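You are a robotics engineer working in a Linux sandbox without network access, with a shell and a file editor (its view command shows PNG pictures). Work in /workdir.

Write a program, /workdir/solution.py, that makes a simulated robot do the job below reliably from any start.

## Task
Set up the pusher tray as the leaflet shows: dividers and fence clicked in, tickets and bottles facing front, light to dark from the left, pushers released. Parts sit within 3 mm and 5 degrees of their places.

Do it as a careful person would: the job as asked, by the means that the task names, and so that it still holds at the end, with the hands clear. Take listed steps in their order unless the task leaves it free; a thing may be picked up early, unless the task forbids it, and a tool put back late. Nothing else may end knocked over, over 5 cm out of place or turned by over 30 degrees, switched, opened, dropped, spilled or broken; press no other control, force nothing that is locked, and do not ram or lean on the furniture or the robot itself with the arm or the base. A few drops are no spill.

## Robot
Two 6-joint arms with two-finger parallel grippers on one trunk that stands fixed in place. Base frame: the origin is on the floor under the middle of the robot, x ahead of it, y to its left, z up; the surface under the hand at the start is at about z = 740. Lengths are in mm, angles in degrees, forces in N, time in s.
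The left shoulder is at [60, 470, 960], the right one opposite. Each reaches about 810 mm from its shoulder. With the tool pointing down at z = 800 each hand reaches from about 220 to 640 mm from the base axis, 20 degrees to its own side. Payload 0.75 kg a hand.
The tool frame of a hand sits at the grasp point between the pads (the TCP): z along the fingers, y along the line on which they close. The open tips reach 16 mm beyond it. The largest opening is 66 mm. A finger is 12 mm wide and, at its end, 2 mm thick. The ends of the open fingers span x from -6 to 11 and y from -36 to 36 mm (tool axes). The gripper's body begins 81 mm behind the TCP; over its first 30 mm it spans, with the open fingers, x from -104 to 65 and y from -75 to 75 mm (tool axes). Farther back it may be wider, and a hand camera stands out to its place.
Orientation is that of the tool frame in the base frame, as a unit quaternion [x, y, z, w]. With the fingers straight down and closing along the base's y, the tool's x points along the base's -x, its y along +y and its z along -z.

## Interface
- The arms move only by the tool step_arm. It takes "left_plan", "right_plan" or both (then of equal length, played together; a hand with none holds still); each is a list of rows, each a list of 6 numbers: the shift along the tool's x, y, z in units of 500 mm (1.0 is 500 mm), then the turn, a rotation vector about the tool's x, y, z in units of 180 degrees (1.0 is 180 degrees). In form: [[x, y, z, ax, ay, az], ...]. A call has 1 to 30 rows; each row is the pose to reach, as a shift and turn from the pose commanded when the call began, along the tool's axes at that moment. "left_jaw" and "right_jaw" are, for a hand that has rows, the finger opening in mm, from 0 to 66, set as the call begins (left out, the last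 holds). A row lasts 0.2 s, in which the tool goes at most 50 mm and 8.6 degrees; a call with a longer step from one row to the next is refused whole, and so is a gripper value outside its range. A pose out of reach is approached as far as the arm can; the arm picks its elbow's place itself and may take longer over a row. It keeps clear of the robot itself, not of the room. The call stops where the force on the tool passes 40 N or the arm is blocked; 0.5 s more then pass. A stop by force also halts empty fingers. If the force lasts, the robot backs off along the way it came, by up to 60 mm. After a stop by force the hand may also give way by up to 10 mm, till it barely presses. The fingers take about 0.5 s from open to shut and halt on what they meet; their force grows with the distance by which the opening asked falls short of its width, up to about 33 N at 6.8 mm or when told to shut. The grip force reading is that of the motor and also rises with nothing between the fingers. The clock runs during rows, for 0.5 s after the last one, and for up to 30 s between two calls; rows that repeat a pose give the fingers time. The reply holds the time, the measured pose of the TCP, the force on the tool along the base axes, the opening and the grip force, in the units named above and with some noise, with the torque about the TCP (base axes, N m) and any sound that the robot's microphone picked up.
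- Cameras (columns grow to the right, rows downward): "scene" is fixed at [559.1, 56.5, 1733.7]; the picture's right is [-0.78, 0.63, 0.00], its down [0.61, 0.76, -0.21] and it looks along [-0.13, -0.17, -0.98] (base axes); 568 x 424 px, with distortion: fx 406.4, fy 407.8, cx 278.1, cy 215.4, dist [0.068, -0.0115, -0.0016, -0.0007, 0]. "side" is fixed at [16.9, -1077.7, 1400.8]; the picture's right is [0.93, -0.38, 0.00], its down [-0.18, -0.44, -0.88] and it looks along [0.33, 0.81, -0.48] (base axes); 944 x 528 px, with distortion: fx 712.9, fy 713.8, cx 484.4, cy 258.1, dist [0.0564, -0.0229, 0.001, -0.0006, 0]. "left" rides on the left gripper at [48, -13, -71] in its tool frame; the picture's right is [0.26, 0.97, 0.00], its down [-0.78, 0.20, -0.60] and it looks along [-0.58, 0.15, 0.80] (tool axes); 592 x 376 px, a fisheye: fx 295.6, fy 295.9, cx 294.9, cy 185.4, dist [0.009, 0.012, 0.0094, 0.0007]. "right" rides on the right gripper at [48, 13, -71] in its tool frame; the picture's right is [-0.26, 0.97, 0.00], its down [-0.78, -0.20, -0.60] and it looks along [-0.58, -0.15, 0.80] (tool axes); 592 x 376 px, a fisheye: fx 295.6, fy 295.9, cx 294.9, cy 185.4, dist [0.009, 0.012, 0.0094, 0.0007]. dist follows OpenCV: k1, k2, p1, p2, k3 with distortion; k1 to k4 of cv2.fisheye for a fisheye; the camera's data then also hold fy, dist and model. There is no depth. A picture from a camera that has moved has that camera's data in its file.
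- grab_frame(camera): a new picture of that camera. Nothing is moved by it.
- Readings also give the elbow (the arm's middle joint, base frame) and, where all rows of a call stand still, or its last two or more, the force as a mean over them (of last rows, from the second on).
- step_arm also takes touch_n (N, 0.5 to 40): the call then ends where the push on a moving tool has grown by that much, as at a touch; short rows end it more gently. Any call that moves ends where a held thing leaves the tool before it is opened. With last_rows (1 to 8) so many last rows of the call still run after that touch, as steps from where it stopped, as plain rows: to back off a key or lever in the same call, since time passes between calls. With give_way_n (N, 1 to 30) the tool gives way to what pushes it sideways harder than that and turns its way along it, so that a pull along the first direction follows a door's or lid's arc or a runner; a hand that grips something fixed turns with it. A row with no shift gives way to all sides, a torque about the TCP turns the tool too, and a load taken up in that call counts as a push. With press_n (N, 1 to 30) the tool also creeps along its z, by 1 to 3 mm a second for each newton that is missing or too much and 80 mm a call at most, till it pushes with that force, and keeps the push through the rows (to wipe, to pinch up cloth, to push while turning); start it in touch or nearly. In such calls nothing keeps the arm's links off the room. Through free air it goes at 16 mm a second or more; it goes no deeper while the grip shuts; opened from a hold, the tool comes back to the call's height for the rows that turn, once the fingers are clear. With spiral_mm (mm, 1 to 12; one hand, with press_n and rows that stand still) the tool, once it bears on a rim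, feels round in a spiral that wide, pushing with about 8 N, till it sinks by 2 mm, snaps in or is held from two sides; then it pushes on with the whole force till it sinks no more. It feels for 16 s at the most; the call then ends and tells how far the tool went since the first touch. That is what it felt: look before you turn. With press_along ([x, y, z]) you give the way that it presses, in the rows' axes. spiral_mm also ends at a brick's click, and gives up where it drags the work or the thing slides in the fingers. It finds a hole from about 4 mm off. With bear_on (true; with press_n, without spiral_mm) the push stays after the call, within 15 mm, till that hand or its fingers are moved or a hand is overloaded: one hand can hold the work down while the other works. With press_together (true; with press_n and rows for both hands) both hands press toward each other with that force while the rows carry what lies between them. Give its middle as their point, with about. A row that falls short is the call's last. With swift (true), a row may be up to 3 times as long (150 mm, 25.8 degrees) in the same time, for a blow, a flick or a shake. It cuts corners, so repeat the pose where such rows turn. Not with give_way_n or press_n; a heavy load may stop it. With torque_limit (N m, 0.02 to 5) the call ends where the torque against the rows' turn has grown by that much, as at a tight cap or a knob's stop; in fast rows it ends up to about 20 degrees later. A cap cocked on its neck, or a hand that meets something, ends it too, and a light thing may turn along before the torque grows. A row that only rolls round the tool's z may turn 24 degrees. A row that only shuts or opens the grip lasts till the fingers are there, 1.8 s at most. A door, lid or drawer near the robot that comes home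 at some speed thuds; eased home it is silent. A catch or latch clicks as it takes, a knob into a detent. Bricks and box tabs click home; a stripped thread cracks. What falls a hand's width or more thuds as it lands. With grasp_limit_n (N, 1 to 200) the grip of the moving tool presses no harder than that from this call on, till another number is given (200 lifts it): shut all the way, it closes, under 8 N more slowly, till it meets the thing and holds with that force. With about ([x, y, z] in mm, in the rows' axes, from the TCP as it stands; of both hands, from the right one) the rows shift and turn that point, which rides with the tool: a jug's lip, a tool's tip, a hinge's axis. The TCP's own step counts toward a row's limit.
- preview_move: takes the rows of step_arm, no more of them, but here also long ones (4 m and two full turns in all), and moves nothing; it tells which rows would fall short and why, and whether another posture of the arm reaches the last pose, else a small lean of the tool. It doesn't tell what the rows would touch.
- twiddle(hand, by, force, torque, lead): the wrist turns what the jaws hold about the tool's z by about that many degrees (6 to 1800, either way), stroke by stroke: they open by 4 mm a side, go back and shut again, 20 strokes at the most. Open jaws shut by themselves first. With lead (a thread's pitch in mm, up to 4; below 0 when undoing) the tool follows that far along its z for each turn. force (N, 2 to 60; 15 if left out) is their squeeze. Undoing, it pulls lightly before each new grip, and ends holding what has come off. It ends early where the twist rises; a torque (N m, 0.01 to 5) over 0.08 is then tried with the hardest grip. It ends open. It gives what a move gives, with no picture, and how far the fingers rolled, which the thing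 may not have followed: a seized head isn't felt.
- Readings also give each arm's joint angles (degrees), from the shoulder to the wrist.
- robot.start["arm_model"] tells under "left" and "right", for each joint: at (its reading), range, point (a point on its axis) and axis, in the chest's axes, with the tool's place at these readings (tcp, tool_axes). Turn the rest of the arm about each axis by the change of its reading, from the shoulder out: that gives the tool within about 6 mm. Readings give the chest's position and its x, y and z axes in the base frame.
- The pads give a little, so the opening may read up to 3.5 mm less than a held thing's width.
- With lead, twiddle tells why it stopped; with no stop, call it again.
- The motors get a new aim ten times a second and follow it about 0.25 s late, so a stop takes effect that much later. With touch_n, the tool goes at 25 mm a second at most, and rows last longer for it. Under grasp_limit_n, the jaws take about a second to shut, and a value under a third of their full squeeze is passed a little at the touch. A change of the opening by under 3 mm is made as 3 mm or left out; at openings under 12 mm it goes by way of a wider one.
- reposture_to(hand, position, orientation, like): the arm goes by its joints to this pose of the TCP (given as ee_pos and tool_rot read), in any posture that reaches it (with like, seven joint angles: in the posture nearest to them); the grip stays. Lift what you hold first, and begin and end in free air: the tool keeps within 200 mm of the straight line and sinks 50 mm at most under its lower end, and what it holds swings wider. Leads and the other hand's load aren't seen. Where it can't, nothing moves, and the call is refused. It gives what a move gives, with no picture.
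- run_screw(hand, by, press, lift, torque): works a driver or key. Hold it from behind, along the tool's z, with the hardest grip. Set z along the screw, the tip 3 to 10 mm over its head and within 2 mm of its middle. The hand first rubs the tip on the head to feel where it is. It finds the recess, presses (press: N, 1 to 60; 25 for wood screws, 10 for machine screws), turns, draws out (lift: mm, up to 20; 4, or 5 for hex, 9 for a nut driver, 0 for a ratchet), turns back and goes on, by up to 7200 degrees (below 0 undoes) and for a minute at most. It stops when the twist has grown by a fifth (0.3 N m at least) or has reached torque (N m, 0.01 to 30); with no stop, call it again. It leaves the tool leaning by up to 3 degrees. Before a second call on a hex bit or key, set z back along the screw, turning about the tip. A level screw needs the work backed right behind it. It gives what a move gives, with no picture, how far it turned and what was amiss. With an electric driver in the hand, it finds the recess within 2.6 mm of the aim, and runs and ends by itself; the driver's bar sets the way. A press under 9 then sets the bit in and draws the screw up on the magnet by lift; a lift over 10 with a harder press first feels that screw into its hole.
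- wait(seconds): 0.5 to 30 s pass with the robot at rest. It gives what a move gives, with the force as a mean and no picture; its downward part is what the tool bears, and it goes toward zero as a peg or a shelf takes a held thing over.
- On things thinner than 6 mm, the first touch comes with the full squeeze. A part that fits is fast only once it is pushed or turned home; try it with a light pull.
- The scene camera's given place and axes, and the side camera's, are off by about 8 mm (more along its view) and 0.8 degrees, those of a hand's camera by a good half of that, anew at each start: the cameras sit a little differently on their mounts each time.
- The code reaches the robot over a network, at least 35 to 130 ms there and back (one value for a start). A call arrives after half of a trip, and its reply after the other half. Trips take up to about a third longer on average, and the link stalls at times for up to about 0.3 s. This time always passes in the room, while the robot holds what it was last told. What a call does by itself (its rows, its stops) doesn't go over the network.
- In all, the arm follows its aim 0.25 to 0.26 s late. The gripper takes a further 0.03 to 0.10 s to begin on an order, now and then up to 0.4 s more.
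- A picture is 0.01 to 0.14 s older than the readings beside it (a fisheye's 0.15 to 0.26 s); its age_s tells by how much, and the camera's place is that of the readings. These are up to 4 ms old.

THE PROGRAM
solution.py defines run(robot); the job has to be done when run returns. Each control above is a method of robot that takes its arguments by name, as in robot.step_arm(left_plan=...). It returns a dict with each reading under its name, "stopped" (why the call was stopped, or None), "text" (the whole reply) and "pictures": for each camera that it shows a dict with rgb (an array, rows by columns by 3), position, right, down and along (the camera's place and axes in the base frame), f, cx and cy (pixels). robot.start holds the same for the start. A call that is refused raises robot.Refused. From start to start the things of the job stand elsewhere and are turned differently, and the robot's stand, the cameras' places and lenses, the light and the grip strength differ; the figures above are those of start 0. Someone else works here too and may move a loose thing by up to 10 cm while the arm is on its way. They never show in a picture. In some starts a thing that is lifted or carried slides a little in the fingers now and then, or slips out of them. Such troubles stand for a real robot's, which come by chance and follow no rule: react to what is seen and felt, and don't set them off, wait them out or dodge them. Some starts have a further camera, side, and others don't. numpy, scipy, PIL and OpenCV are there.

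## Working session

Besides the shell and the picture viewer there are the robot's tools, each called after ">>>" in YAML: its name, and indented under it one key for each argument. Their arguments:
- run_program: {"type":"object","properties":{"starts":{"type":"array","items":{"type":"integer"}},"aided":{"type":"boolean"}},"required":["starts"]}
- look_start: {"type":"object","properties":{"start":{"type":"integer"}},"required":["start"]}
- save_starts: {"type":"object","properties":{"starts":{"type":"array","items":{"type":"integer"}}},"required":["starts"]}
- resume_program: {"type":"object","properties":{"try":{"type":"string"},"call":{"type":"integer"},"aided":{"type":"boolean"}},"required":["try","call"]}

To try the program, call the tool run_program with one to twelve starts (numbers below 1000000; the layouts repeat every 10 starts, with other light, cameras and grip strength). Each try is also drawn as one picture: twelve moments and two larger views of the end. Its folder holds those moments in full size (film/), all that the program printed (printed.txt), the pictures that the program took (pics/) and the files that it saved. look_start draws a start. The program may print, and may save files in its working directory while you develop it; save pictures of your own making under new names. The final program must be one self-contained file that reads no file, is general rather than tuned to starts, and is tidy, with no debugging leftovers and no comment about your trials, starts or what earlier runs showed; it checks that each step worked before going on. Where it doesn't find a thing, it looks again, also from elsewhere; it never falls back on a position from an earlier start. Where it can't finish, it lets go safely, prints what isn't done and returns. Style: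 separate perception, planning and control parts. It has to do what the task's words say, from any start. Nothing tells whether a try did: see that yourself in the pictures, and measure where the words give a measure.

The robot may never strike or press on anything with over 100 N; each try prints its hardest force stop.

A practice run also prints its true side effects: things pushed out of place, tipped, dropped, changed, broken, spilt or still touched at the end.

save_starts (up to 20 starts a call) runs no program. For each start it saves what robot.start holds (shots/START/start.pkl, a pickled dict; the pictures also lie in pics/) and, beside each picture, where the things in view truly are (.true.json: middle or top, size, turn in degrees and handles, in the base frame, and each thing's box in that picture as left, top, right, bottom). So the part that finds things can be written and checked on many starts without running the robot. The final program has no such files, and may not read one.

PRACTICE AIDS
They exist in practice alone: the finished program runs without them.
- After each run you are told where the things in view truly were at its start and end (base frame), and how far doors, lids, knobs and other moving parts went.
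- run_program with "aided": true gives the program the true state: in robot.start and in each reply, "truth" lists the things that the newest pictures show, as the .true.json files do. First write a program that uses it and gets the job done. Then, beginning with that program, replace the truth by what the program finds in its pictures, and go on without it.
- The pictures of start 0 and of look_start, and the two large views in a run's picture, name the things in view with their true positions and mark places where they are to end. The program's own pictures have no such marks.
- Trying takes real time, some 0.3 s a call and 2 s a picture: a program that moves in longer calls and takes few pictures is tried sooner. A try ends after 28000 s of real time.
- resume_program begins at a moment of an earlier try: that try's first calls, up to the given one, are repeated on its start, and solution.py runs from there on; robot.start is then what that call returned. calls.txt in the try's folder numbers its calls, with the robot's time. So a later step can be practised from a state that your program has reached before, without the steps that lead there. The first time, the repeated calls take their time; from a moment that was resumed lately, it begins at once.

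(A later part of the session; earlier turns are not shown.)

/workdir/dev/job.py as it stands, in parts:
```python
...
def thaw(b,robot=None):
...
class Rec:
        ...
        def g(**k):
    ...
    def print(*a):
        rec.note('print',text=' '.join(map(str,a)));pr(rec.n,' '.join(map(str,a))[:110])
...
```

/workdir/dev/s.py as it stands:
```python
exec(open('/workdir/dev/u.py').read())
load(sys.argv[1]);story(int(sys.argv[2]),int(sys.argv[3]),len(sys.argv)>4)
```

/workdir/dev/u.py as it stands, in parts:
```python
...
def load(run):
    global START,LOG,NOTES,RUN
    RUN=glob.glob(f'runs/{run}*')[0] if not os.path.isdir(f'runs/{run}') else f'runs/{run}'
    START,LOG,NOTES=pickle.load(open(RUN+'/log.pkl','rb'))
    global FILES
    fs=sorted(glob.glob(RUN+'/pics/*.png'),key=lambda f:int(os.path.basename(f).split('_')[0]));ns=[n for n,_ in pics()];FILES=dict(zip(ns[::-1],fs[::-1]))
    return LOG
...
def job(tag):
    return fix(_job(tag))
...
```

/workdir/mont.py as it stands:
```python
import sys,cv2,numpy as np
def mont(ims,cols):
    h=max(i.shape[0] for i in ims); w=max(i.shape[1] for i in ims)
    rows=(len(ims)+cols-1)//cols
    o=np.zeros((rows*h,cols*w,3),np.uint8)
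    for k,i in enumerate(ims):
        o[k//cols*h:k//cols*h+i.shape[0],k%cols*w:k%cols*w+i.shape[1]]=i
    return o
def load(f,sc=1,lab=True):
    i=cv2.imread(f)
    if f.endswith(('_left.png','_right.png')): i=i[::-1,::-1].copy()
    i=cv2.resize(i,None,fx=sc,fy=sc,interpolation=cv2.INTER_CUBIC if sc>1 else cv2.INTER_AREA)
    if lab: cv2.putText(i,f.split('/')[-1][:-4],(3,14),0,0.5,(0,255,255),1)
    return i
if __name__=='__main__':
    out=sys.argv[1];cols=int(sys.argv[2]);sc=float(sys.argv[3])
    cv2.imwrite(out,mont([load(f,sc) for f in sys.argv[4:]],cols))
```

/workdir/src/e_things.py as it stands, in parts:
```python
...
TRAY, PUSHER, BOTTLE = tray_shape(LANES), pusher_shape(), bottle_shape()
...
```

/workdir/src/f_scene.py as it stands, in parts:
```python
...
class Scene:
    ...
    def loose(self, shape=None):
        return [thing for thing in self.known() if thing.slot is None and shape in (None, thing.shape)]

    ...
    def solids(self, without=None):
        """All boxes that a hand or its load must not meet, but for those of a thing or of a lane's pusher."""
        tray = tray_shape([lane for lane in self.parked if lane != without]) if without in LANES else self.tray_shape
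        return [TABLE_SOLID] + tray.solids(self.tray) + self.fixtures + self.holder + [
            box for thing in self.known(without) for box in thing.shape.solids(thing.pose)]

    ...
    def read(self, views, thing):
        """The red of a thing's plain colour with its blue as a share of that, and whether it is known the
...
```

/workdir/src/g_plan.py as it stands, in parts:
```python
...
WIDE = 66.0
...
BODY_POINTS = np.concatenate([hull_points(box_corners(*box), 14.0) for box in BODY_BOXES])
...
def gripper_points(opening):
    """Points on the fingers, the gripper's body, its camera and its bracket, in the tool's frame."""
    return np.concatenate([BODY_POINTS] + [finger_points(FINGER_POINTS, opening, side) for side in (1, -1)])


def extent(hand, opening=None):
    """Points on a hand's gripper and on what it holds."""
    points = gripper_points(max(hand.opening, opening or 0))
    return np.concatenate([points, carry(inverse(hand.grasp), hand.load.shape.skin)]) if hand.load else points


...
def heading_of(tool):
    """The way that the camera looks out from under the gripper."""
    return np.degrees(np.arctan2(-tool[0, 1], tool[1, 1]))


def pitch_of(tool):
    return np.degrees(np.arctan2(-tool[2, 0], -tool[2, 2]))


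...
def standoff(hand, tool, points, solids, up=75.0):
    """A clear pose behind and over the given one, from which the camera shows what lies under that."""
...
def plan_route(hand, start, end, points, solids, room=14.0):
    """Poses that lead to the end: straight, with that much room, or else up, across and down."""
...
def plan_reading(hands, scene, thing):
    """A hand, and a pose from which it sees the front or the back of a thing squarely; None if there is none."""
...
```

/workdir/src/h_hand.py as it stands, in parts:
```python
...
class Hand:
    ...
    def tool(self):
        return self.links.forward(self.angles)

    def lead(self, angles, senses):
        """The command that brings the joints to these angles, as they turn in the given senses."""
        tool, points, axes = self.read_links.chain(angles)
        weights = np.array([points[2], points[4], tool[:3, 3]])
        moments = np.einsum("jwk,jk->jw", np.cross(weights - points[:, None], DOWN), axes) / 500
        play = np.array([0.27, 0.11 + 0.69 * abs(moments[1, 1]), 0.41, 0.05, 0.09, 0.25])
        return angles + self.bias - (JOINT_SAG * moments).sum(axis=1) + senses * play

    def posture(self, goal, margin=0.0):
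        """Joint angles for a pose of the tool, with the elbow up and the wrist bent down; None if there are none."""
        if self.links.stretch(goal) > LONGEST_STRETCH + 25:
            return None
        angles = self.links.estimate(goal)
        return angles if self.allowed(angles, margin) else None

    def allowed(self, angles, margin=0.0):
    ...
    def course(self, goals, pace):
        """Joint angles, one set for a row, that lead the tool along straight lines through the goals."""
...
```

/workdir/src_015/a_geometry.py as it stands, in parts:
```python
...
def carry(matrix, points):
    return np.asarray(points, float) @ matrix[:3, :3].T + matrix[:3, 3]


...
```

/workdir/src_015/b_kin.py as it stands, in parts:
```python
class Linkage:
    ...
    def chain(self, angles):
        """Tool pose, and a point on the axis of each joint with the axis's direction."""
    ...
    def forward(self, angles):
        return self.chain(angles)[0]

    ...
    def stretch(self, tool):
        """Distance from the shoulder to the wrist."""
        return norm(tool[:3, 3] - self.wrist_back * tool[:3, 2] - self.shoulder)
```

>>> run_program:
  starts: [60,61,62,63,65,66,67,69,70,72,74,78]
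  aided: true

```text
start 60: the program ran to its end; ended at 1025 s after 614 calls; force stops 0; side effects: none; picture: runs/018_start60/film.png
truly, at the start (base frame, mm): pusher tray middle [392.0, -78.0, 749.0], turned -89.0 degrees; ivory price ticket middle [304.0, 185.0, 766.0], turned -102.0 degrees; flat ivory foundation bottle middle [321.0, -239.0, 787.0], turned -73.0 degrees; flat ivory foundation bottle middle [421.0, -391.0, 787.0], turned -77.0 degrees; flat ivory foundation bottle middle [468.0, -303.0, 787.0], turned -112.0 degrees; tan price ticket middle [290.0, 117.0, 766.0], turned -102.0 degrees; flat tan foundation bottle middle [315.0, -303.0, 787.0], turned -100.0 degrees; flat tan foundation bottle middle [377.0, -241.0, 787.0], turned -86.0 degrees; flat tan foundation bottle middle [591.0, -313.0, 787.0], turned -78.0 degrees; cocoa price ticket middle [319.0, 254.0, 766.0], turned -102.0 degrees; flat cocoa foundation bottle middle [332.0, -377.0, 787.0], turned -74.0 degrees; flat cocoa foundation bottle middle [380.0, -310.0, 787.0], turned -77.0 degrees; flat cocoa foundation bottle middle [554.0, -189.0, 787.0], turned -91.0 degrees; lane divider middle [514.0, 277.0, 759.0], turned -67.0 degrees; lane divider middle [507.0, 207.0, 759.0], turned -84.0 degrees; lane divider middle [492.0, 149.0, 759.0], turned -95.0 degrees
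truly, at the end (base frame, mm): pusher tray middle [392.0, -78.0, 749.0], turned -89.0 degrees; ivory price ticket middle [293.0, -28.0, 767.0], turned -89.0 degrees; flat ivory foundation bottle middle [329.0, -25.0, 805.0], turned -89.0 degrees; flat ivory foundation bottle middle [381.0, -24.0, 805.0], turned -89.0 degrees; flat ivory foundation bottle middle [355.0, -27.0, 805.0], turned -89.0 degrees; tan price ticket middle [293.0, -80.0, 767.0], turned -89.0 degrees; flat tan foundation bottle middle [356.0, -80.0, 805.0], turned -89.0 degrees; flat tan foundation bottle middle [330.0, -79.0, 805.0], turned -89.0 degrees; flat tan foundation bottle middle [382.0, -78.0, 805.0], turned -89.0 degrees; cocoa price ticket middle [294.0, -132.0, 767.0], turned -89.0 degrees; flat cocoa foundation bottle middle [383.0, -130.0, 805.0], turned -89.0 degrees; flat cocoa foundation bottle middle [331.0, -132.0, 805.0], turned -89.0 degrees; flat cocoa foundation bottle middle [357.0, -132.0, 805.0], turned -89.0 degrees; lane divider middle [408.0, 1.0, 771.0], turned -89.0 degrees; lane divider middle [409.0, -51.0, 771.0], turned -89.0 degrees; lane divider middle [410.0, -103.0, 771.0], turned -89.0 degrees
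calls 614 cpu 151

start 61: the program ran to its end; ended at 1096 s after 672 calls; force stops 0; side effects: none; picture: runs/018_start61/film.png
truly, at the start (base frame, mm): pusher tray middle [400.0, -94.0, 749.0], turned -91.0 degrees; ivory price ticket middle [275.0, 124.0, 766.0], turned -89.0 degrees; flat ivory foundation bottle middle [328.0, -238.0, 787.0], turned -90.0 degrees; flat ivory foundation bottle middle [414.0, -375.0, 787.0], turned -122.0 degrees; flat ivory foundation bottle middle [469.0, -305.0, 787.0], turned -82.0 degrees; tan price ticket middle [276.0, 54.0, 766.0], turned -89.0 degrees; flat tan foundation bottle middle [270.0, -233.0, 787.0], turned -82.0 degrees; flat tan foundation bottle middle [401.0, -229.0, 787.0], turned -79.0 degrees; flat tan foundation bottle middle [514.0, -396.0, 787.0], turned -90.0 degrees; cocoa price ticket middle [274.0, 194.0, 766.0], turned -89.0 degrees; flat cocoa foundation bottle middle [326.0, -333.0, 787.0], turned -106.0 degrees; flat cocoa foundation bottle middle [385.0, -299.0, 787.0], turned -80.0 degrees; flat cocoa foundation bottle middle [518.0, -233.0, 787.0], turned -83.0 degrees; lane divider middle [542.0, 259.0, 759.0], turned -88.0 degrees; lane divider middle [597.0, 192.0, 759.0], turned -96.0 degrees; lane divider middle [547.0, 145.0, 759.0], turned -92.0 degrees
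truly, at the end (base frame, mm): pusher tray middle [400.0, -93.0, 749.0], turned -91.0 degrees; ivory price ticket middle [302.0, -40.0, 767.0], turned -91.0 degrees; flat ivory foundation bottle middle [338.0, -41.0, 805.0], turned -91.0 degrees; flat ivory foundation bottle middle [390.0, -41.0, 805.0], turned -91.0 degrees; flat ivory foundation bottle middle [364.0, -40.0, 805.0], turned -91.0 degrees; tan price ticket middle [301.0, -92.0, 767.0], turned -91.0 degrees; flat tan foundation bottle middle [364.0, -94.0, 805.0], turned -91.0 degrees; flat tan foundation bottle middle [338.0, -93.0, 805.0], turned -91.0 degrees; flat tan foundation bottle middle [390.0, -95.0, 805.0], turned -91.0 degrees; cocoa price ticket middle [300.0, -144.0, 767.0], turned -91.0 degrees; flat cocoa foundation bottle middle [389.0, -146.0, 805.0], turned -91.0 degrees; flat cocoa foundation bottle middle [337.0, -146.0, 805.0], turned -91.0 degrees; flat cocoa foundation bottle middle [363.0, -146.0, 805.0], turned -91.0 degrees; lane divider middle [418.0, -16.0, 771.0], turned -91.0 degrees; lane divider middle [418.0, -68.0, 771.0], turned -91.0 degrees; lane divider middle [417.0, -120.0, 771.0], turned -91.0 degrees
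calls 672 cpu 156

start 62: the program ran to its end; ended at 1116 s after 668 calls; force stops 0; side effects: none; picture: runs/018_start62/film.png
truly, at the start (base frame, mm): pusher tray middle [441.0, -39.0, 749.0], turned -89.0 degrees; ivory price ticket middle [284.0, 122.0, 766.0], turned -88.0 degrees; flat ivory foundation bottle middle [343.0, -189.0, 787.0], turned -115.0 degrees; flat ivory foundation bottle middle [438.0, -403.0, 787.0], turned -74.0 degrees; flat ivory foundation bottle middle [597.0, -312.0, 787.0], turned -103.0 degrees; tan price ticket middle [287.0, 52.0, 766.0], turned -88.0 degrees; flat tan foundation bottle middle [306.0, -275.0, 787.0], turned -59.0 degrees; flat tan foundation bottle middle [402.0, -215.0, 787.0], turned -75.0 degrees; flat tan foundation bottle middle [476.0, -296.0, 787.0], turned -86.0 degrees; cocoa price ticket middle [281.0, 192.0, 766.0], turned -88.0 degrees; flat cocoa foundation bottle middle [281.0, -351.0, 787.0], turned -104.0 degrees; flat cocoa foundation bottle middle [400.0, -312.0, 787.0], turned -92.0 degrees; flat cocoa foundation bottle middle [529.0, -194.0, 787.0], turned -99.0 degrees; lane divider middle [516.0, 264.0, 759.0], turned -77.0 degrees; lane divider middle [560.0, 188.0, 759.0], turned -93.0 degrees; lane divider middle [496.0, 140.0, 759.0], turned -86.0 degrees
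truly, at the end (base frame, mm): pusher tray middle [441.0, -39.0, 749.0], turned -89.0 degrees; ivory price ticket middle [341.0, 12.0, 767.0], turned -89.0 degrees; flat ivory foundation bottle middle [378.0, 11.0, 805.0], turned -89.0 degrees; flat ivory foundation bottle middle [435.0, 11.0, 805.0], turned -89.0 degrees; flat ivory foundation bottle middle [407.0, 11.0, 805.0], turned -90.0 degrees; tan price ticket middle [342.0, -41.0, 767.0], turned -89.0 degrees; flat tan foundation bottle middle [407.0, -41.0, 805.0], turned -90.0 degrees; flat tan foundation bottle middle [381.0, -40.0, 805.0], turned -90.0 degrees; flat tan foundation bottle middle [435.0, -40.0, 805.0], turned -89.0 degrees; cocoa price ticket middle [342.0, -92.0, 767.0], turned -89.0 degrees; flat cocoa foundation bottle middle [281.0, -351.0, 787.0], turned -104.0 degrees; flat cocoa foundation bottle middle [407.0, -93.0, 805.0], turned -90.0 degrees; flat cocoa foundation bottle middle [380.0, -92.0, 805.0], turned -89.0 degrees; lane divider middle [456.0, 39.0, 771.0], turned -89.0 degrees; lane divider middle [457.0, -13.0, 771.0], turned -89.0 degrees; lane divider middle [458.0, -65.0, 771.0], turned -89.0 degrees
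567 Trouble: the right arm fell short
583 Trouble: the right arm fell short
599 Trouble: the right arm fell short
615 Trouble: the right arm fell short
631 Trouble: the right arm fell short
647 Trouble: the right arm fell short
663 Trouble: the right arm fell short
668 Not done: cocoa bottle 3, release of 3 pushers
calls 668 cpu 144

start 63: the program ran to its end; ended at 1007 s after 617 calls; force stops 0; side effects: none; picture: runs/018_start63/film.png
truly, at the start (base frame, mm): pusher tray middle [394.0, -65.0, 749.0], turned -100.0 degrees; ivory price ticket middle [291.0, 188.0, 766.0], turned -102.0 degrees; flat ivory foundation bottle middle [347.0, -225.0, 787.0], turned -86.0 degrees; flat ivory foundation bottle middle [443.0, -378.0, 787.0], turned -77.0 degrees; flat ivory foundation bottle middle [473.0, -309.0, 787.0], turned -88.0 degrees; tan price ticket middle [276.0, 120.0, 766.0], turned -102.0 degrees; flat tan foundation bottle middle [325.0, -305.0, 787.0], turned -84.0 degrees; flat tan foundation bottle middle [432.0, -238.0, 787.0], turned -86.0 degrees; flat tan foundation bottle middle [585.0, -370.0, 787.0], turned -76.0 degrees; cocoa price ticket middle [305.0, 257.0, 766.0], turned -102.0 degrees; flat cocoa foundation bottle middle [281.0, -333.0, 787.0], turned -90.0 degrees; flat cocoa foundation bottle middle [373.0, -350.0, 787.0], turned -96.0 degrees; flat cocoa foundation bottle middle [516.0, -225.0, 787.0], turned -78.0 degrees; lane divider middle [427.0, 309.0, 759.0], turned -89.0 degrees; lane divider middle [504.0, 236.0, 759.0], turned -99.0 degrees; lane divider middle [494.0, 154.0, 759.0], turned -89.0 degrees
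truly, at the end (base frame, mm): pusher tray middle [394.0, -65.0, 749.0], turned -100.0 degrees; ivory price ticket middle [306.0, 4.0, 767.0], turned -100.0 degrees; flat ivory foundation bottle middle [342.0, -1.0, 805.0], turned -100.0 degrees; flat ivory foundation bottle middle [393.0, -13.0, 805.0], turned -100.0 degrees; flat ivory foundation bottle middle [368.0, -7.0, 805.0], turned -100.0 degrees; tan price ticket middle [297.0, -47.0, 767.0], turned -100.0 degrees; flat tan foundation bottle middle [358.0, -59.0, 805.0], turned -100.0 degrees; flat tan foundation bottle middle [333.0, -56.0, 805.0], turned -100.0 degrees; flat tan foundation bottle middle [384.0, -64.0, 805.0], turned -100.0 degrees; cocoa price ticket middle [288.0, -99.0, 767.0], turned -100.0 degrees; flat cocoa foundation bottle middle [350.0, -110.0, 805.0], turned -100.0 degrees; flat cocoa foundation bottle middle [375.0, -116.0, 805.0], turned -100.0 degrees; flat cocoa foundation bottle middle [324.0, -106.0, 805.0], turned -100.0 degrees; lane divider middle [425.0, 8.0, 771.0], turned -100.0 degrees; lane divider middle [416.0, -43.0, 771.0], turned -100.0 degrees; lane divider middle [407.0, -94.0, 771.0], turned -100.0 degrees
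calls 617 cpu 151

start 65: the program ran to its end; ended at 1245 s after 759 calls; force stops 0; side effects: none; picture: runs/018_start65/film.png
truly, at the start (base frame, mm): pusher tray middle [406.0, -64.0, 749.0], turned -82.0 degrees; ivory price ticket middle [316.0, 162.0, 766.0], turned -97.0 degrees; flat ivory foundation bottle middle [333.0, -217.0, 787.0], turned -59.0 degrees; flat ivory foundation bottle middle [435.0, -412.0, 787.0], turned -80.0 degrees; flat ivory foundation bottle middle [473.0, -318.0, 787.0], turned -81.0 degrees; tan price ticket middle [308.0, 93.0, 766.0], turned -97.0 degrees; flat tan foundation bottle middle [347.0, -315.0, 787.0], turned -121.0 degrees; flat tan foundation bottle middle [430.0, -217.0, 787.0], turned -91.0 degrees; flat tan foundation bottle middle [494.0, -390.0, 787.0], turned -73.0 degrees; cocoa price ticket middle [324.0, 232.0, 766.0], turned -97.0 degrees; flat cocoa foundation bottle middle [276.0, -282.0, 787.0], turned -82.0 degrees; flat cocoa foundation bottle middle [408.0, -342.0, 787.0], turned -80.0 degrees; flat cocoa foundation bottle middle [484.0, -213.0, 787.0], turned -92.0 degrees; lane divider middle [561.0, 278.0, 759.0], turned -67.0 degrees; lane divider middle [542.0, 199.0, 759.0], turned -91.0 degrees; lane divider middle [540.0, 149.0, 759.0], turned -89.0 degrees
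truly, at the end (base frame, mm): pusher tray middle [406.0, -64.0, 749.0], turned -82.0 degrees; ivory price ticket middle [301.0, -27.0, 767.0], turned -82.0 degrees; flat ivory foundation bottle middle [337.0, -21.0, 805.0], turned -82.0 degrees; flat ivory foundation bottle middle [389.0, -14.0, 805.0], turned -82.0 degrees; flat ivory foundation bottle middle [363.0, -19.0, 805.0], turned -82.0 degrees; tan price ticket middle [308.0, -79.0, 767.0], turned -82.0 degrees; flat tan foundation bottle middle [370.0, -69.0, 805.0], turned -82.0 degrees; flat tan foundation bottle middle [345.0, -74.0, 805.0], turned -82.0 degrees; flat tan foundation bottle middle [396.0, -66.0, 805.0], turned -82.0 degrees; cocoa price ticket middle [316.0, -129.0, 767.0], turned -82.0 degrees; flat cocoa foundation bottle middle [378.0, -122.0, 805.0], turned -82.0 degrees; flat cocoa foundation bottle middle [404.0, -119.0, 805.0], turned -82.0 degrees; flat cocoa foundation bottle middle [352.0, -124.0, 805.0], turned -82.0 degrees; lane divider middle [412.0, 15.0, 771.0], turned -82.0 degrees; lane divider middle [420.0, -36.0, 771.0], turned -82.0 degrees; lane divider middle [427.0, -88.0, 771.0], turned -82.0 degrees
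114 high divider 1 9.3
120 high divider 1 8.3
126 high divider 1 6.6
132 high divider 1 7.1
411 high ivory ticket 6.7
592 Trouble: the right arm was stopped: stopped in row 4 (right hand): the held thing left the tool; the commanded
604 find ivory bottle (array([ 447., -479.,  763.]), 91, 3)
calls 759 cpu 172

start 66: the program ran to its end; ended at 996 s after 612 calls; force stops 0; side effects: none; picture: runs/018_start66/film.png
truly, at the start (base frame, mm): pusher tray middle [372.0, -61.0, 749.0], turned -99.0 degrees; ivory price ticket middle [258.0, 217.0, 766.0], turned -89.0 degrees; flat ivory foundation bottle middle [343.0, -220.0, 787.0], turned -63.0 degrees; flat ivory foundation bottle middle [423.0, -405.0, 787.0], turned -73.0 degrees; flat ivory foundation bottle middle [574.0, -331.0, 787.0], turned -111.0 degrees; tan price ticket middle [259.0, 147.0, 766.0], turned -89.0 degrees; flat tan foundation bottle middle [277.0, -334.0, 787.0], turned -115.0 degrees; flat tan foundation bottle middle [438.0, -231.0, 787.0], turned -87.0 degrees; flat tan foundation bottle middle [513.0, -381.0, 787.0], turned -121.0 degrees; cocoa price ticket middle [257.0, 287.0, 766.0], turned -89.0 degrees; flat cocoa foundation bottle middle [298.0, -415.0, 787.0], turned -99.0 degrees; flat cocoa foundation bottle middle [357.0, -298.0, 787.0], turned -73.0 degrees; flat cocoa foundation bottle middle [526.0, -232.0, 787.0], turned -129.0 degrees; lane divider middle [594.0, 273.0, 759.0], turned -67.0 degrees; lane divider middle [545.0, 205.0, 759.0], turned -90.0 degrees; lane divider middle [468.0, 149.0, 759.0], turned -87.0 degrees
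truly, at the end (base frame, mm): pusher tray middle [372.0, -61.0, 749.0], turned -99.0 degrees; ivory price ticket middle [282.0, 5.0, 767.0], turned -99.0 degrees; flat ivory foundation bottle middle [318.0, 0.0, 805.0], turned -99.0 degrees; flat ivory foundation bottle middle [369.0, -7.0, 805.0], turned -99.0 degrees; flat ivory foundation bottle middle [343.0, -4.0, 805.0], turned -99.0 degrees; tan price ticket middle [274.0, -46.0, 767.0], turned -99.0 degrees; flat tan foundation bottle middle [335.0, -56.0, 805.0], turned -99.0 degrees; flat tan foundation bottle middle [310.0, -52.0, 805.0], turned -99.0 degrees; flat tan foundation bottle middle [361.0, -61.0, 805.0], turned -99.0 degrees; cocoa price ticket middle [267.0, -97.0, 767.0], turned -99.0 degrees; flat cocoa foundation bottle middle [353.0, -111.0, 805.0], turned -99.0 degrees; flat cocoa foundation bottle middle [302.0, -104.0, 805.0], turned -99.0 degrees; flat cocoa foundation bottle middle [328.0, -107.0, 805.0], turned -99.0 degrees; lane divider middle [400.0, 14.0, 771.0], turned -99.0 degrees; lane divider middle [392.0, -38.0, 771.0], turned -99.0 degrees; lane divider middle [384.0, -89.0, 771.0], turned -99.0 degrees
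311 high ivory ticket 8.5
calls 612 cpu 149

start 67: the program ran to its end; ended at 1073 s after 635 calls; force stops 0; side effects: none; picture: runs/018_start67/film.png
truly, at the start (base frame, mm): pusher tray middle [469.0, -83.0, 749.0], turned -98.0 degrees; ivory price ticket middle [340.0, 211.0, 766.0], turned -80.0 degrees; flat ivory foundation bottle middle [301.0, -232.0, 787.0], turned -56.0 degrees; flat ivory foundation bottle middle [470.0, -401.0, 787.0], turned -74.0 degrees; flat ivory foundation bottle middle [564.0, -319.0, 787.0], turned -68.0 degrees; tan price ticket middle [352.0, 142.0, 766.0], turned -80.0 degrees; flat tan foundation bottle middle [367.0, -247.0, 787.0], turned -73.0 degrees; flat tan foundation bottle middle [445.0, -233.0, 787.0], turned -61.0 degrees; flat tan foundation bottle middle [558.0, -398.0, 787.0], turned -93.0 degrees; cocoa price ticket middle [328.0, 280.0, 766.0], turned -80.0 degrees; flat cocoa foundation bottle middle [360.0, -375.0, 787.0], turned -70.0 degrees; flat cocoa foundation bottle middle [491.0, -310.0, 787.0], turned -91.0 degrees; flat cocoa foundation bottle middle [501.0, -235.0, 787.0], turned -87.0 degrees; lane divider middle [564.0, 285.0, 759.0], turned -69.0 degrees; lane divider middle [573.0, 223.0, 759.0], turned -95.0 degrees; lane divider middle [504.0, 61.0, 759.0], turned -80.0 degrees
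truly, at the end (base frame, mm): pusher tray middle [469.0, -83.0, 749.0], turned -98.0 degrees; ivory price ticket middle [378.0, -18.0, 767.0], turned -98.0 degrees; flat ivory foundation bottle middle [415.0, -24.0, 805.0], turned -98.0 degrees; flat ivory foundation bottle middle [467.0, -30.0, 805.0], turned -98.0 degrees; flat ivory foundation bottle middle [441.0, -25.0, 805.0], turned -98.0 degrees; tan price ticket middle [371.0, -70.0, 767.0], turned -98.0 degrees; flat tan foundation bottle middle [433.0, -78.0, 805.0], turned -98.0 degrees; flat tan foundation bottle middle [407.0, -75.0, 805.0], turned -98.0 degrees; flat tan foundation bottle middle [459.0, -83.0, 805.0], turned -98.0 degrees; cocoa price ticket middle [364.0, -121.0, 767.0], turned -98.0 degrees; flat cocoa foundation bottle middle [451.0, -134.0, 805.0], turned -98.0 degrees; flat cocoa foundation bottle middle [425.0, -130.0, 805.0], turned -98.0 degrees; flat cocoa foundation bottle middle [400.0, -126.0, 805.0], turned -98.0 degrees; lane divider middle [497.0, -9.0, 771.0], turned -98.0 degrees; lane divider middle [490.0, -60.0, 771.0], turned -98.0 degrees; lane divider middle [475.0, -163.0, 771.0], turned -98.0 degrees
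341 high ivory ticket 5.8
calls 635 cpu 159

start 69: the program ran to its end; ended at 997 s after 620 calls; force stops 0; side effects: none; picture: runs/018_start69/film.png
truly, at the start (base frame, mm): pusher tray middle [397.0, -43.0, 749.0], turned -89.0 degrees; ivory price ticket middle [301.0, 175.0, 766.0], turned -104.0 degrees; flat ivory foundation bottle middle [293.0, -212.0, 787.0], turned -87.0 degrees; flat ivory foundation bottle middle [408.0, -379.0, 787.0], turned -107.0 degrees; flat ivory foundation bottle middle [500.0, -312.0, 787.0], turned -115.0 degrees; tan price ticket middle [283.0, 107.0, 766.0], turned -104.0 degrees; flat tan foundation bottle middle [332.0, -314.0, 787.0], turned -102.0 degrees; flat tan foundation bottle middle [357.0, -209.0, 787.0], turned -87.0 degrees; flat tan foundation bottle middle [569.0, -364.0, 787.0], turned -73.0 degrees; cocoa price ticket middle [318.0, 243.0, 766.0], turned -104.0 degrees; flat cocoa foundation bottle middle [299.0, -408.0, 787.0], turned -115.0 degrees; flat cocoa foundation bottle middle [418.0, -186.0, 787.0], turned -104.0 degrees; flat cocoa foundation bottle middle [414.0, -266.0, 787.0], turned -105.0 degrees; lane divider middle [495.0, 308.0, 759.0], turned -97.0 degrees; lane divider middle [571.0, 232.0, 759.0], turned -63.0 degrees; lane divider middle [505.0, 155.0, 759.0], turned -90.0 degrees
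truly, at the end (base frame, mm): pusher tray middle [396.0, -43.0, 749.0], turned -89.0 degrees; ivory price ticket middle [297.0, 8.0, 767.0], turned -89.0 degrees; flat ivory foundation bottle middle [333.0, 10.0, 805.0], turned -89.0 degrees; flat ivory foundation bottle middle [385.0, 8.0, 805.0], turned -89.0 degrees; flat ivory foundation bottle middle [359.0, 8.0, 805.0], turned -89.0 degrees; tan price ticket middle [297.0, -44.0, 767.0], turned -89.0 degrees; flat tan foundation bottle middle [360.0, -44.0, 805.0], turned -89.0 degrees; flat tan foundation bottle middle [334.0, -42.0, 805.0], turned -89.0 degrees; flat tan foundation bottle middle [386.0, -44.0, 805.0], turned -89.0 degrees; cocoa price ticket middle [298.0, -95.0, 767.0], turned -89.0 degrees; flat cocoa foundation bottle middle [387.0, -96.0, 805.0], turned -89.0 degrees; flat cocoa foundation bottle middle [335.0, -97.0, 805.0], turned -89.0 degrees; flat cocoa foundation bottle middle [361.0, -97.0, 805.0], turned -89.0 degrees; lane divider middle [413.0, 35.0, 771.0], turned -89.0 degrees; lane divider middle [413.0, -17.0, 771.0], turned -89.0 degrees; lane divider middle [414.0, -69.0, 771.0], turned -89.0 degrees
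calls 620 cpu 151

start 70: the program ran to its end; ended at 994 s after 612 calls; force stops 0; side effects: none; picture: runs/018_start70/film.png
truly, at the start (base frame, mm): pusher tray middle [392.0, -78.0, 749.0], turned -89.0 degrees; ivory price ticket middle [304.0, 185.0, 766.0], turned -102.0 degrees; flat ivory foundation bottle middle [321.0, -239.0, 787.0], turned -73.0 degrees; flat ivory foundation bottle middle [421.0, -391.0, 787.0], turned -77.0 degrees; flat ivory foundation bottle middle [468.0, -303.0, 787.0], turned -112.0 degrees; tan price ticket middle [290.0, 117.0, 766.0], turned -102.0 degrees; flat tan foundation bottle middle [315.0, -303.0, 787.0], turned -100.0 degrees; flat tan foundation bottle middle [377.0, -241.0, 787.0], turned -86.0 degrees; flat tan foundation bottle middle [591.0, -313.0, 787.0], turned -78.0 degrees; cocoa price ticket middle [319.0, 254.0, 766.0], turned -102.0 degrees; flat cocoa foundation bottle middle [332.0, -377.0, 787.0], turned -74.0 degrees; flat cocoa foundation bottle middle [380.0, -310.0, 787.0], turned -77.0 degrees; flat cocoa foundation bottle middle [554.0, -189.0, 787.0], turned -91.0 degrees; lane divider middle [514.0, 277.0, 759.0], turned -67.0 degrees; lane divider middle [507.0, 207.0, 759.0], turned -84.0 degrees; lane divider middle [492.0, 149.0, 759.0], turned -95.0 degrees
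truly, at the end (base frame, mm): pusher tray middle [392.0, -78.0, 749.0], turned -89.0 degrees; ivory price ticket middle [292.0, -28.0, 767.0], turned -89.0 degrees; flat ivory foundation bottle middle [329.0, -27.0, 805.0], turned -89.0 degrees; flat ivory foundation bottle middle [381.0, -25.0, 805.0], turned -89.0 degrees; flat ivory foundation bottle middle [355.0, -26.0, 805.0], turned -89.0 degrees; tan price ticket middle [293.0, -80.0, 767.0], turned -89.0 degrees; flat tan foundation bottle middle [356.0, -78.0, 805.0], turned -89.0 degrees; flat tan foundation bottle middle [330.0, -79.0, 805.0], turned -89.0 degrees; flat tan foundation bottle middle [382.0, -79.0, 805.0], turned -89.0 degrees; cocoa price ticket middle [294.0, -132.0, 767.0], turned -89.0 degrees; flat cocoa foundation bottle middle [383.0, -130.0, 805.0], turned -89.0 degrees; flat cocoa foundation bottle middle [331.0, -132.0, 805.0], turned -89.0 degrees; flat cocoa foundation bottle middle [357.0, -131.0, 805.0], turned -89.0 degrees; lane divider middle [408.0, 0.0, 771.0], turned -89.0 degrees; lane divider middle [409.0, -52.0, 771.0], turned -89.0 degrees; lane divider middle [410.0, -104.0, 771.0], turned -89.0 degrees
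calls 612 cpu 149

start 72: the program ran to its end; ended at 1128 s after 673 calls; force stops 0; side effects: none; picture: runs/018_start72/film.png
truly, at the start (base frame, mm): pusher tray middle [441.0, -39.0, 749.0], turned -89.0 degrees; ivory price ticket middle [284.0, 122.0, 766.0], turned -88.0 degrees; flat ivory foundation bottle middle [343.0, -189.0, 787.0], turned -115.0 degrees; flat ivory foundation bottle middle [438.0, -403.0, 787.0], turned -74.0 degrees; flat ivory foundation bottle middle [597.0, -312.0, 787.0], turned -103.0 degrees; tan price ticket middle [287.0, 52.0, 766.0], turned -88.0 degrees; flat tan foundation bottle middle [306.0, -275.0, 787.0], turned -59.0 degrees; flat tan foundation bottle middle [402.0, -215.0, 787.0], turned -75.0 degrees; flat tan foundation bottle middle [476.0, -296.0, 787.0], turned -86.0 degrees; cocoa price ticket middle [281.0, 192.0, 766.0], turned -88.0 degrees; flat cocoa foundation bottle middle [281.0, -351.0, 787.0], turned -104.0 degrees; flat cocoa foundation bottle middle [400.0, -312.0, 787.0], turned -92.0 degrees; flat cocoa foundation bottle middle [529.0, -194.0, 787.0], turned -99.0 degrees; lane divider middle [516.0, 264.0, 759.0], turned -77.0 degrees; lane divider middle [560.0, 188.0, 759.0], turned -93.0 degrees; lane divider middle [496.0, 140.0, 759.0], turned -86.0 degrees
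truly, at the end (base frame, mm): pusher tray middle [441.0, -39.0, 749.0], turned -89.0 degrees; ivory price ticket middle [341.0, 12.0, 767.0], turned -89.0 degrees; flat ivory foundation bottle middle [378.0, 12.0, 805.0], turned -89.0 degrees; flat ivory foundation bottle middle [435.0, 11.0, 805.0], turned -89.0 degrees; flat ivory foundation bottle middle [406.0, 14.0, 805.0], turned -90.0 degrees; tan price ticket middle [341.0, -40.0, 767.0], turned -89.0 degrees; flat tan foundation bottle middle [406.0, -40.0, 805.0], turned -90.0 degrees; flat tan foundation bottle middle [380.0, -42.0, 805.0], turned -90.0 degrees; flat tan foundation bottle middle [433.0, -41.0, 805.0], turned -89.0 degrees; cocoa price ticket middle [343.0, -93.0, 767.0], turned -89.0 degrees; flat cocoa foundation bottle middle [281.0, -351.0, 787.0], turned -104.0 degrees; flat cocoa foundation bottle middle [407.0, -92.0, 805.0], turned -89.0 degrees; flat cocoa foundation bottle middle [380.0, -93.0, 805.0], turned -88.0 degrees; lane divider middle [456.0, 39.0, 771.0], turned -89.0 degrees; lane divider middle [457.0, -13.0, 771.0], turned -89.0 degrees; lane divider middle [458.0, -65.0, 771.0], turned -89.0 degrees
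291 high cocoa ticket 10.7
572 Trouble: the right arm fell short
588 Trouble: the right arm fell short
604 Trouble: the right arm fell short
620 Trouble: the right arm fell short
636 Trouble: the right arm fell short
652 Trouble: the right arm fell short
668 Trouble: the right arm fell short
673 Not done: cocoa bottle 3, release of 3 pushers
calls 673 cpu 144

start 74: the program ran to its end; ended at 1056 s after 662 calls; force stops 0; side effects: none; picture: runs/018_start74/film.png
truly, at the start (base frame, mm): pusher tray middle [384.0, -68.0, 749.0], turned -79.0 degrees; ivory price ticket middle [301.0, 195.0, 766.0], turned -107.0 degrees; flat ivory foundation bottle middle [347.0, -238.0, 787.0], turned -78.0 degrees; flat ivory foundation bottle middle [422.0, -378.0, 787.0], turned -70.0 degrees; flat ivory foundation bottle middle [503.0, -308.0, 787.0], turned -68.0 degrees; tan price ticket middle [280.0, 129.0, 766.0], turned -107.0 degrees; flat tan foundation bottle middle [321.0, -319.0, 787.0], turned -89.0 degrees; flat tan foundation bottle middle [446.0, -242.0, 787.0], turned -71.0 degrees; flat tan foundation bottle middle [541.0, -413.0, 787.0], turned -75.0 degrees; cocoa price ticket middle [321.0, 262.0, 766.0], turned -107.0 degrees; flat cocoa foundation bottle middle [289.0, -403.0, 787.0], turned -110.0 degrees; flat cocoa foundation bottle middle [383.0, -307.0, 787.0], turned -81.0 degrees; flat cocoa foundation bottle middle [508.0, -244.0, 787.0], turned -93.0 degrees; lane divider middle [552.0, 285.0, 759.0], turned -101.0 degrees; lane divider middle [569.0, 211.0, 759.0], turned -73.0 degrees; lane divider middle [522.0, 138.0, 759.0], turned -87.0 degrees
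truly, at the end (base frame, mm): pusher tray middle [384.0, -68.0, 749.0], turned -79.0 degrees; ivory price ticket middle [277.0, -35.0, 767.0], turned -79.0 degrees; flat ivory foundation bottle middle [313.0, -28.0, 805.0], turned -79.0 degrees; flat ivory foundation bottle middle [364.0, -19.0, 805.0], turned -79.0 degrees; flat ivory foundation bottle middle [338.0, -21.0, 805.0], turned -79.0 degrees; tan price ticket middle [287.0, -86.0, 767.0], turned -79.0 degrees; flat tan foundation bottle middle [348.0, -75.0, 805.0], turned -79.0 degrees; flat tan foundation bottle middle [322.0, -79.0, 805.0], turned -79.0 degrees; flat tan foundation bottle middle [374.0, -71.0, 805.0], turned -79.0 degrees; cocoa price ticket middle [296.0, -136.0, 767.0], turned -80.0 degrees; flat cocoa foundation bottle middle [383.0, -121.0, 805.0], turned -79.0 degrees; flat cocoa foundation bottle middle [332.0, -131.0, 805.0], turned -79.0 degrees; flat cocoa foundation bottle middle [358.0, -125.0, 805.0], turned -79.0 degrees; lane divider middle [386.0, 12.0, 771.0], turned -79.0 degrees; lane divider middle [396.0, -39.0, 771.0], turned -80.0 degrees; lane divider middle [405.0, -90.0, 771.0], turned -79.0 degrees
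calls 662 cpu 150

start 78: the program ran to its end; ended at 1041 s after 634 calls; force stops 0; side effects: none; picture: runs/018_start78/film.png
truly, at the start (base frame, mm): pusher tray middle [447.0, -39.0, 749.0], turned -95.0 degrees; ivory price ticket middle [298.0, 194.0, 766.0], turned -83.0 degrees; flat ivory foundation bottle middle [345.0, -237.0, 787.0], turned -97.0 degrees; flat ivory foundation bottle middle [420.0, -399.0, 787.0], turned -93.0 degrees; flat ivory foundation bottle middle [549.0, -327.0, 787.0], turned -87.0 degrees; tan price ticket middle [307.0, 124.0, 766.0], turned -83.0 degrees; flat tan foundation bottle middle [282.0, -222.0, 787.0], turned -90.0 degrees; flat tan foundation bottle middle [405.0, -206.0, 787.0], turned -73.0 degrees; flat tan foundation bottle middle [472.0, -320.0, 787.0], turned -71.0 degrees; cocoa price ticket middle [290.0, 263.0, 766.0], turned -83.0 degrees; flat cocoa foundation bottle middle [302.0, -410.0, 787.0], turned -83.0 degrees; flat cocoa foundation bottle middle [341.0, -318.0, 787.0], turned -68.0 degrees; flat cocoa foundation bottle middle [464.0, -195.0, 787.0], turned -66.0 degrees; lane divider middle [480.0, 287.0, 759.0], turned -86.0 degrees; lane divider middle [537.0, 236.0, 759.0], turned -80.0 degrees; lane divider middle [476.0, 145.0, 759.0], turned -95.0 degrees
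truly, at the end (base frame, mm): pusher tray middle [447.0, -39.0, 749.0], turned -95.0 degrees; ivory price ticket middle [353.0, 22.0, 767.0], turned -95.0 degrees; flat ivory foundation bottle middle [389.0, 19.0, 805.0], turned -95.0 degrees; flat ivory foundation bottle middle [441.0, 14.0, 805.0], turned -95.0 degrees; flat ivory foundation bottle middle [415.0, 16.0, 805.0], turned -95.0 degrees; tan price ticket middle [348.0, -29.0, 767.0], turned -95.0 degrees; flat tan foundation bottle middle [411.0, -36.0, 805.0], turned -95.0 degrees; flat tan foundation bottle middle [385.0, -33.0, 805.0], turned -95.0 degrees; flat tan foundation bottle middle [436.0, -38.0, 805.0], turned -95.0 degrees; cocoa price ticket middle [343.0, -81.0, 767.0], turned -95.0 degrees; flat cocoa foundation bottle middle [432.0, -91.0, 805.0], turned -95.0 degrees; flat cocoa foundation bottle middle [406.0, -89.0, 805.0], turned -95.0 degrees; flat cocoa foundation bottle middle [380.0, -87.0, 805.0], turned -95.0 degrees; lane divider middle [471.0, 37.0, 771.0], turned -95.0 degrees; lane divider middle [466.0, -14.0, 771.0], turned -95.0 degrees; lane divider middle [461.0, -66.0, 771.0], turned -95.0 degrees
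calls 634 cpu 147
```

```bash
cd /workdir && python3 dev/s.py 018_start62 555 570 m | cut -c1-200; python3 - <<'X'
exec(open('/workdir/dev/u.py').read())
load('018_start62')
for n,name,k,d in LOG:
    if 565<=n<=567 and name=='step_arm': print(n,d['right_joint angles'],d['right_ee_pos'],d['right_elbow'],len(k['right_plan']),d['stack'][:5],[x for x in d if not x.startswith(('left','right'))])
X
sed -n 565,568p runs/018_start62/calls.txt | cut -c1-600
```

```text
555    bottle look_at_load 0.92/77 | d -0.0 0.0 0.1 0.0 -0.1 0.1 | err 2.3 -0.7 0.1 0.1 0.0 -1.0
555    tray measure_tray 0.75/195 | d 0.7 -0.3 -0.2 -0.1 0.0 -0.1 | err 0.7 -0.3 -0.2 -0.1 0.0 -0.1
556 ['follow', 'move'] 444.9 -34.0 885.4 miss -0.3 0.6 -0.6 F 0.6 0.8 2.4 w 20.8  
557 ['follow', 'move'] 445.0 -34.3 873.7 miss -0.2 0.4 -0.3 F 0.5 0.9 2.3 w 20.8  
558 ['follow', 'move'] 444.8 -34.4 854.8 miss -0.4 0.2 -0.2 F 0.4 0.7 2.7 w 20.8  
559 ['follow', 'move'] 432.5 -36.3 853.0 miss 1.3 -1.3 -1.0 F 9.7 12.8 -3.6 w 20.8  
560 ['follow', 'move'] 431.9 -36.1 850.8 miss 0.6 -1.1 0.0 F 1.1 0.8 3.5 w 20.8  
561 ['press', 'lower'] 432.1 -36.1 850.7  F 3.9 5.9 7.2 w 20.8  
562 ['press', 'let_go'] 432.0 -36.1 852.3  F -6.7 -8.2 -2.3 w 20.8  
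563 ['grip', 'let_go'] 432.1 -35.5 851.6  F -0.4 -0.0 -1.3 w 33.8  
564 ['follow', 'move'] 433.6 -35.3 887.8 miss 1.5 0.2 2.2 F 0.4 0.8 -4.6 w 33.8  
565 ['follow', 'move'] 357.1 -38.0 929.4 miss -0.6 0.5 2.2 F 6.2 10.7 -0.9 w 65.8  
566    tray measure_tray 0.67/104 | d 0.4 -0.1 0.1 0.0 0.0 -0.0 | err 0.4 -0.1 0.1 0.0 0.0 -0.0
566    bottle check_placed 0.94/47 | d 0.3 -1.1 0.3 0.3 0.0 -0.1 | err 1.7 -0.3 0.4 0.3 0.1 -0.1
567 ['follow', 'move'] 227.5 -313.5 822.7  F 2.9 5.0 -3.5 w 65.8  
567 PRINT Trouble: the right arm fell short
568 ['grip', 'free_hand'] 227.5 -313.9 822.6  F 3.3 4.9 -3.4 w 65.8  
569 ['follow', 'move'] 226.8 -315.1 853.9 miss -0.6 -1.3 1.3 F -0.3 -0.1 -5.7 w 65.8  
570 ['follow', 'move'] 225.2 -315.8 886.5 miss -1.6 -0.7 1.5 F -0.0 -0.4 -5.1 w 65.8  
565 [62.0, 29.4, 0.0, 75.2, -20.3, 66.9, 67.2] [361.5, -39.7, 929.4] [153.8, -293.9, 1192.0] 5 ['send', 'follow', 'move', 'w', 'travel'] ['stopped', 'time_s', 'chest position', 'chest axes', 'stack', 'tool', 'goal']
567 [66.9, 5.7, 0.0, 143.4, -39.0, 49.0, 139.9] [229.7, -314.3, 822.7] [95.0, -387.9, 1253.2] 13 ['send', 'follow', 'move', 'w', 'travel'] ['stopped', 'time_s', 'chest position', 'chest axes', 'stack', 'tool']
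565 893.0 s step_arm
566 893.0 s grab_frame
567 896.1 s step_arm
568 897.2 s step_arm
```

```bash
cd /workdir && python3 - <<'X'
exec(open('/workdir/dev/u.py').read())
load('018_start62')
j=job('cocoa bottle 3');h=j.hands[1];S=j.scene
for n,t,k in NOTES:
    if t=='pick' and n>560: print(n,k['thing'],k['pose'][:3,3],pitch_of(k['grasp']),heading_of(k['grasp']),k['cost']);g=k
    if n>570:break
n0=[x[0] for x in NOTES if x[1]=='check cocoa bottle 3'][0];j=thaw([x for x in NOTES if x[1]=='check cocoa bottle 3'][0][2]['state']);h=j.hands[1];S=j.scene;print(n0,h.tool[:3,3])
T=g['pose']@g['grasp'];P=standoff(h,T,gripper_points(WIDE),S.solids());print('T',T[:3,3],'P',P[:3,3],h.posture(P),h.links.stretch(P),h.read_links.limits.T,h.links.shoulder)
R=plan_route(h,h.tool,P,extent(h,WIDE),S.solids());print([r[:3,3] for r in R])
for q in h.course(R[:1],35.): 
    c=h.lead(q,0);t=h.read_links.forward(c);print(q,t[:3,3],round(h.read_links.stretch(t)),h.allowed(q),np.hypot(*(carry(t,BODY_POINTS) - h.read_links.shoulder)[:, :2].T).min())
X
```

```text
566 [357.06 -37.98 929.44]Traceback (most recent call last):
  File "<stdin>", line 8, in <module>
NameError: name 'g' is not defined
```

```bash
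cd /workdir && cat > /tmp/t.py <<'X'
exec(open('/workdir/dev/u.py').read())
load('018_start62')
g=[k for n,t,k in NOTES if t=='pick' and n>560][0];print(g['thing'],g['pose'][:3,3],pitch_of(g['grasp']),heading_of(g['grasp']),g['cost'])
j=thaw([x for x in NOTES if x[1]=='check cocoa bottle 3'][0][2]['state']);h=j.hands[1];S=j.scene
T=g['pose']@g['grasp'];P=standoff(h,T,gripper_points(WIDE),S.solids());print('T',T[:3,3],'P',P[:3,3],h.posture(P),h.links.stretch(P),h.read_links.limits.T,h.links.shoulder)
R=plan_route(h,h.tool,P,extent(h,WIDE),S.solids());print([r[:3,3] for r in R])
for q in h.course(R[:1],35.): 
    c=h.lead(q,0);t=h.read_links.forward(c);print(q,t[:3,3],round(h.read_links.stretch(t)),h.allowed(q),np.hypot(*(carry(t,BODY_POINTS) - h.read_links.shoulder)[:, :2].T).min())
X
python3 - <<'X'
exec(open('/workdir/dev/u.py').read())
load('018_start62');print([(n,t) for n,t,k in NOTES if t!='fit' and 545<n<590])
X
python3 /tmp/t.py
```

```text
[(566, 'check cocoa bottle 3'), (566, 'identify'), (567, 'print'), (567, 'check recover 1'), (582, 'check cocoa bottle 3'), (582, 'identify'), (583, 'print'), (583, 'check recover 2')]Traceback (most recent call last):
  File "/tmp/t.py", line 3, in <module>
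    g=[k for n,t,k in NOTES if t=='pick' and n>560][0];print(g['thing'],g['pose'][:3,3],pitch_of(g['grasp']),heading_of(g['grasp']),g['cost'])
      ~~~~~~~~~~~~~~~~~~~~~~~~~~~~~~~~~~~~~~~~~~~~~^^^
IndexError: list index out of range
```

```bash
cd /workdir && cat > /tmp/t.py <<'X'
exec(open('/workdir/dev/u.py').read())
load('018_start62')
j=thaw([x for x in NOTES if x[1]=='check cocoa bottle 3'][0][2]['state']);h=j.hands[1];S=j.scene
t=S.loose(BOTTLE)[0];h,P=plan_reading(j.hands,S,t)
print('P',P[:3,3],h.posture(P),h.links.stretch(P),h.read_links.limits.T,h.links.shoulder,P[:3,2])
R=plan_route(h,h.tool,P,extent(h,WIDE),S.solids());print([r[:3,3] for r in R])
for q in h.course(R[:1],35.)[-4:]: 
    c=h.lead(q,0);t=h.read_links.forward(c);print(q,t[:3,3],round(h.read_links.stretch(t)),h.allowed(q),np.hypot(*(carry(t,BODY_POINTS) - h.read_links.shoulder)[:, :2].T).min(), h.read_links.chain(q)[1][4])
# extremes reached without trouble
out=[]
for r in sorted(glob.glob('runs/01[58]_*')):
    load(os.path.basename(r))
    for n,name,k,d in LOG:
        if name=='step_arm':
            s='left' if 'left_plan' in k else 'right';q=d[s+'_joint angles'];out.append((q[3],r[5:],n,s,d[s+'_ee_pos'],d['stack'][3:7]))
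out.sort(key=lambda e:-e[0]);seen=set()
for e in out:
    if e[1] not in seen and len(seen)<12: seen.add(e[1]);print(e)
X
python3 /tmp/t.py
```

```text
P [ 224.6  -319.21  821.29] [ 67.16   5.28 144.71 -39.48  48.55 141.48] 239.3367842997879 [[-175. -104.    2. -175. -105. -175.]
 [ 175.   70.  178.  175.  126.  175.]] [  60.2 -470.1  959.9] [ 0.37 -0.34 -0.87]
[array([ 224.6 , -319.21,  821.29])]
[ 65.39   8.66 128.41 -34.15  53.88 120.59] [ 266.78 -239.68  856.92] 319 True 231.06180075044898 [ 188.66 -189.78 1027.91]
[ 65.92   7.19 133.99 -35.86  52.25 127.37] [ 254.38 -265.25  846.14] 293 True 205.0500761749159 [ 176.36 -210.21 1016.44]
[ 66.5    6.03 139.43 -37.62  50.48 134.3 ] [ 241.95 -290.88  835.43] 267 True 178.08434824182552 [ 164.23 -230.91 1004.96]
[ 67.13   5.26 144.72 -39.49  48.55 141.46] [ 229.48 -316.58  824.79] 242 True 150.7432519748282 [ 152.29 -251.82  993.52]
(169.1, '015_start56', 524, 'right', [245.8, -406.9, 827.6], ['w', 'travel', 'identify', 'w'])
(166.6, '015_start68', 581, 'right', [257.0, -443.1, 834.6], ['w', 'travel', 'identify', 'w'])
(165.7, '015_start58', 561, 'right', [258.5, -450.4, 829.7], ['w', 'travel', 'identify', 'w'])
(163.1, '015_start54', 580, 'right', [246.2, -386.7, 828.4], ['w', 'travel', 'identify', 'w'])
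(161.7, '015_start64', 589, 'right', [242.2, -377.4, 831.5], ['recover', 'w', 'carry_out', 'run'])
(161.4, '015_start59', 539, 'right', [242.9, -396.2, 821.3], ['w', 'travel', 'identify', 'w'])
(160.9, '015_start52', 566, 'right', [225.3, -349.6, 819.4], ['w', 'travel', 'identify', 'w'])
(158.2, '015_start55', 519, 'right', [226.9, -290.7, 822.1], ['w', 'travel', 'identify', 'w'])
(157.5, '015_start51', 380, 'right', [263.5, -330.6, 865.4], ['w', 'travel', 'identify', 'w'])
(153.4, '018_start70', 536, 'right', [320.9, -406.7, 829.8], ['w', 'travel', 'identify', 'w'])
(152.7, '018_start62', 459, 'right', [244.5, -289.1, 820.0], ['w', 'travel', 'identify', 'w'])
(152.5, '018_start61', 596, 'right', [264.1, -326.5, 819.8], ['w', 'travel', 'identify', 'w'])
```

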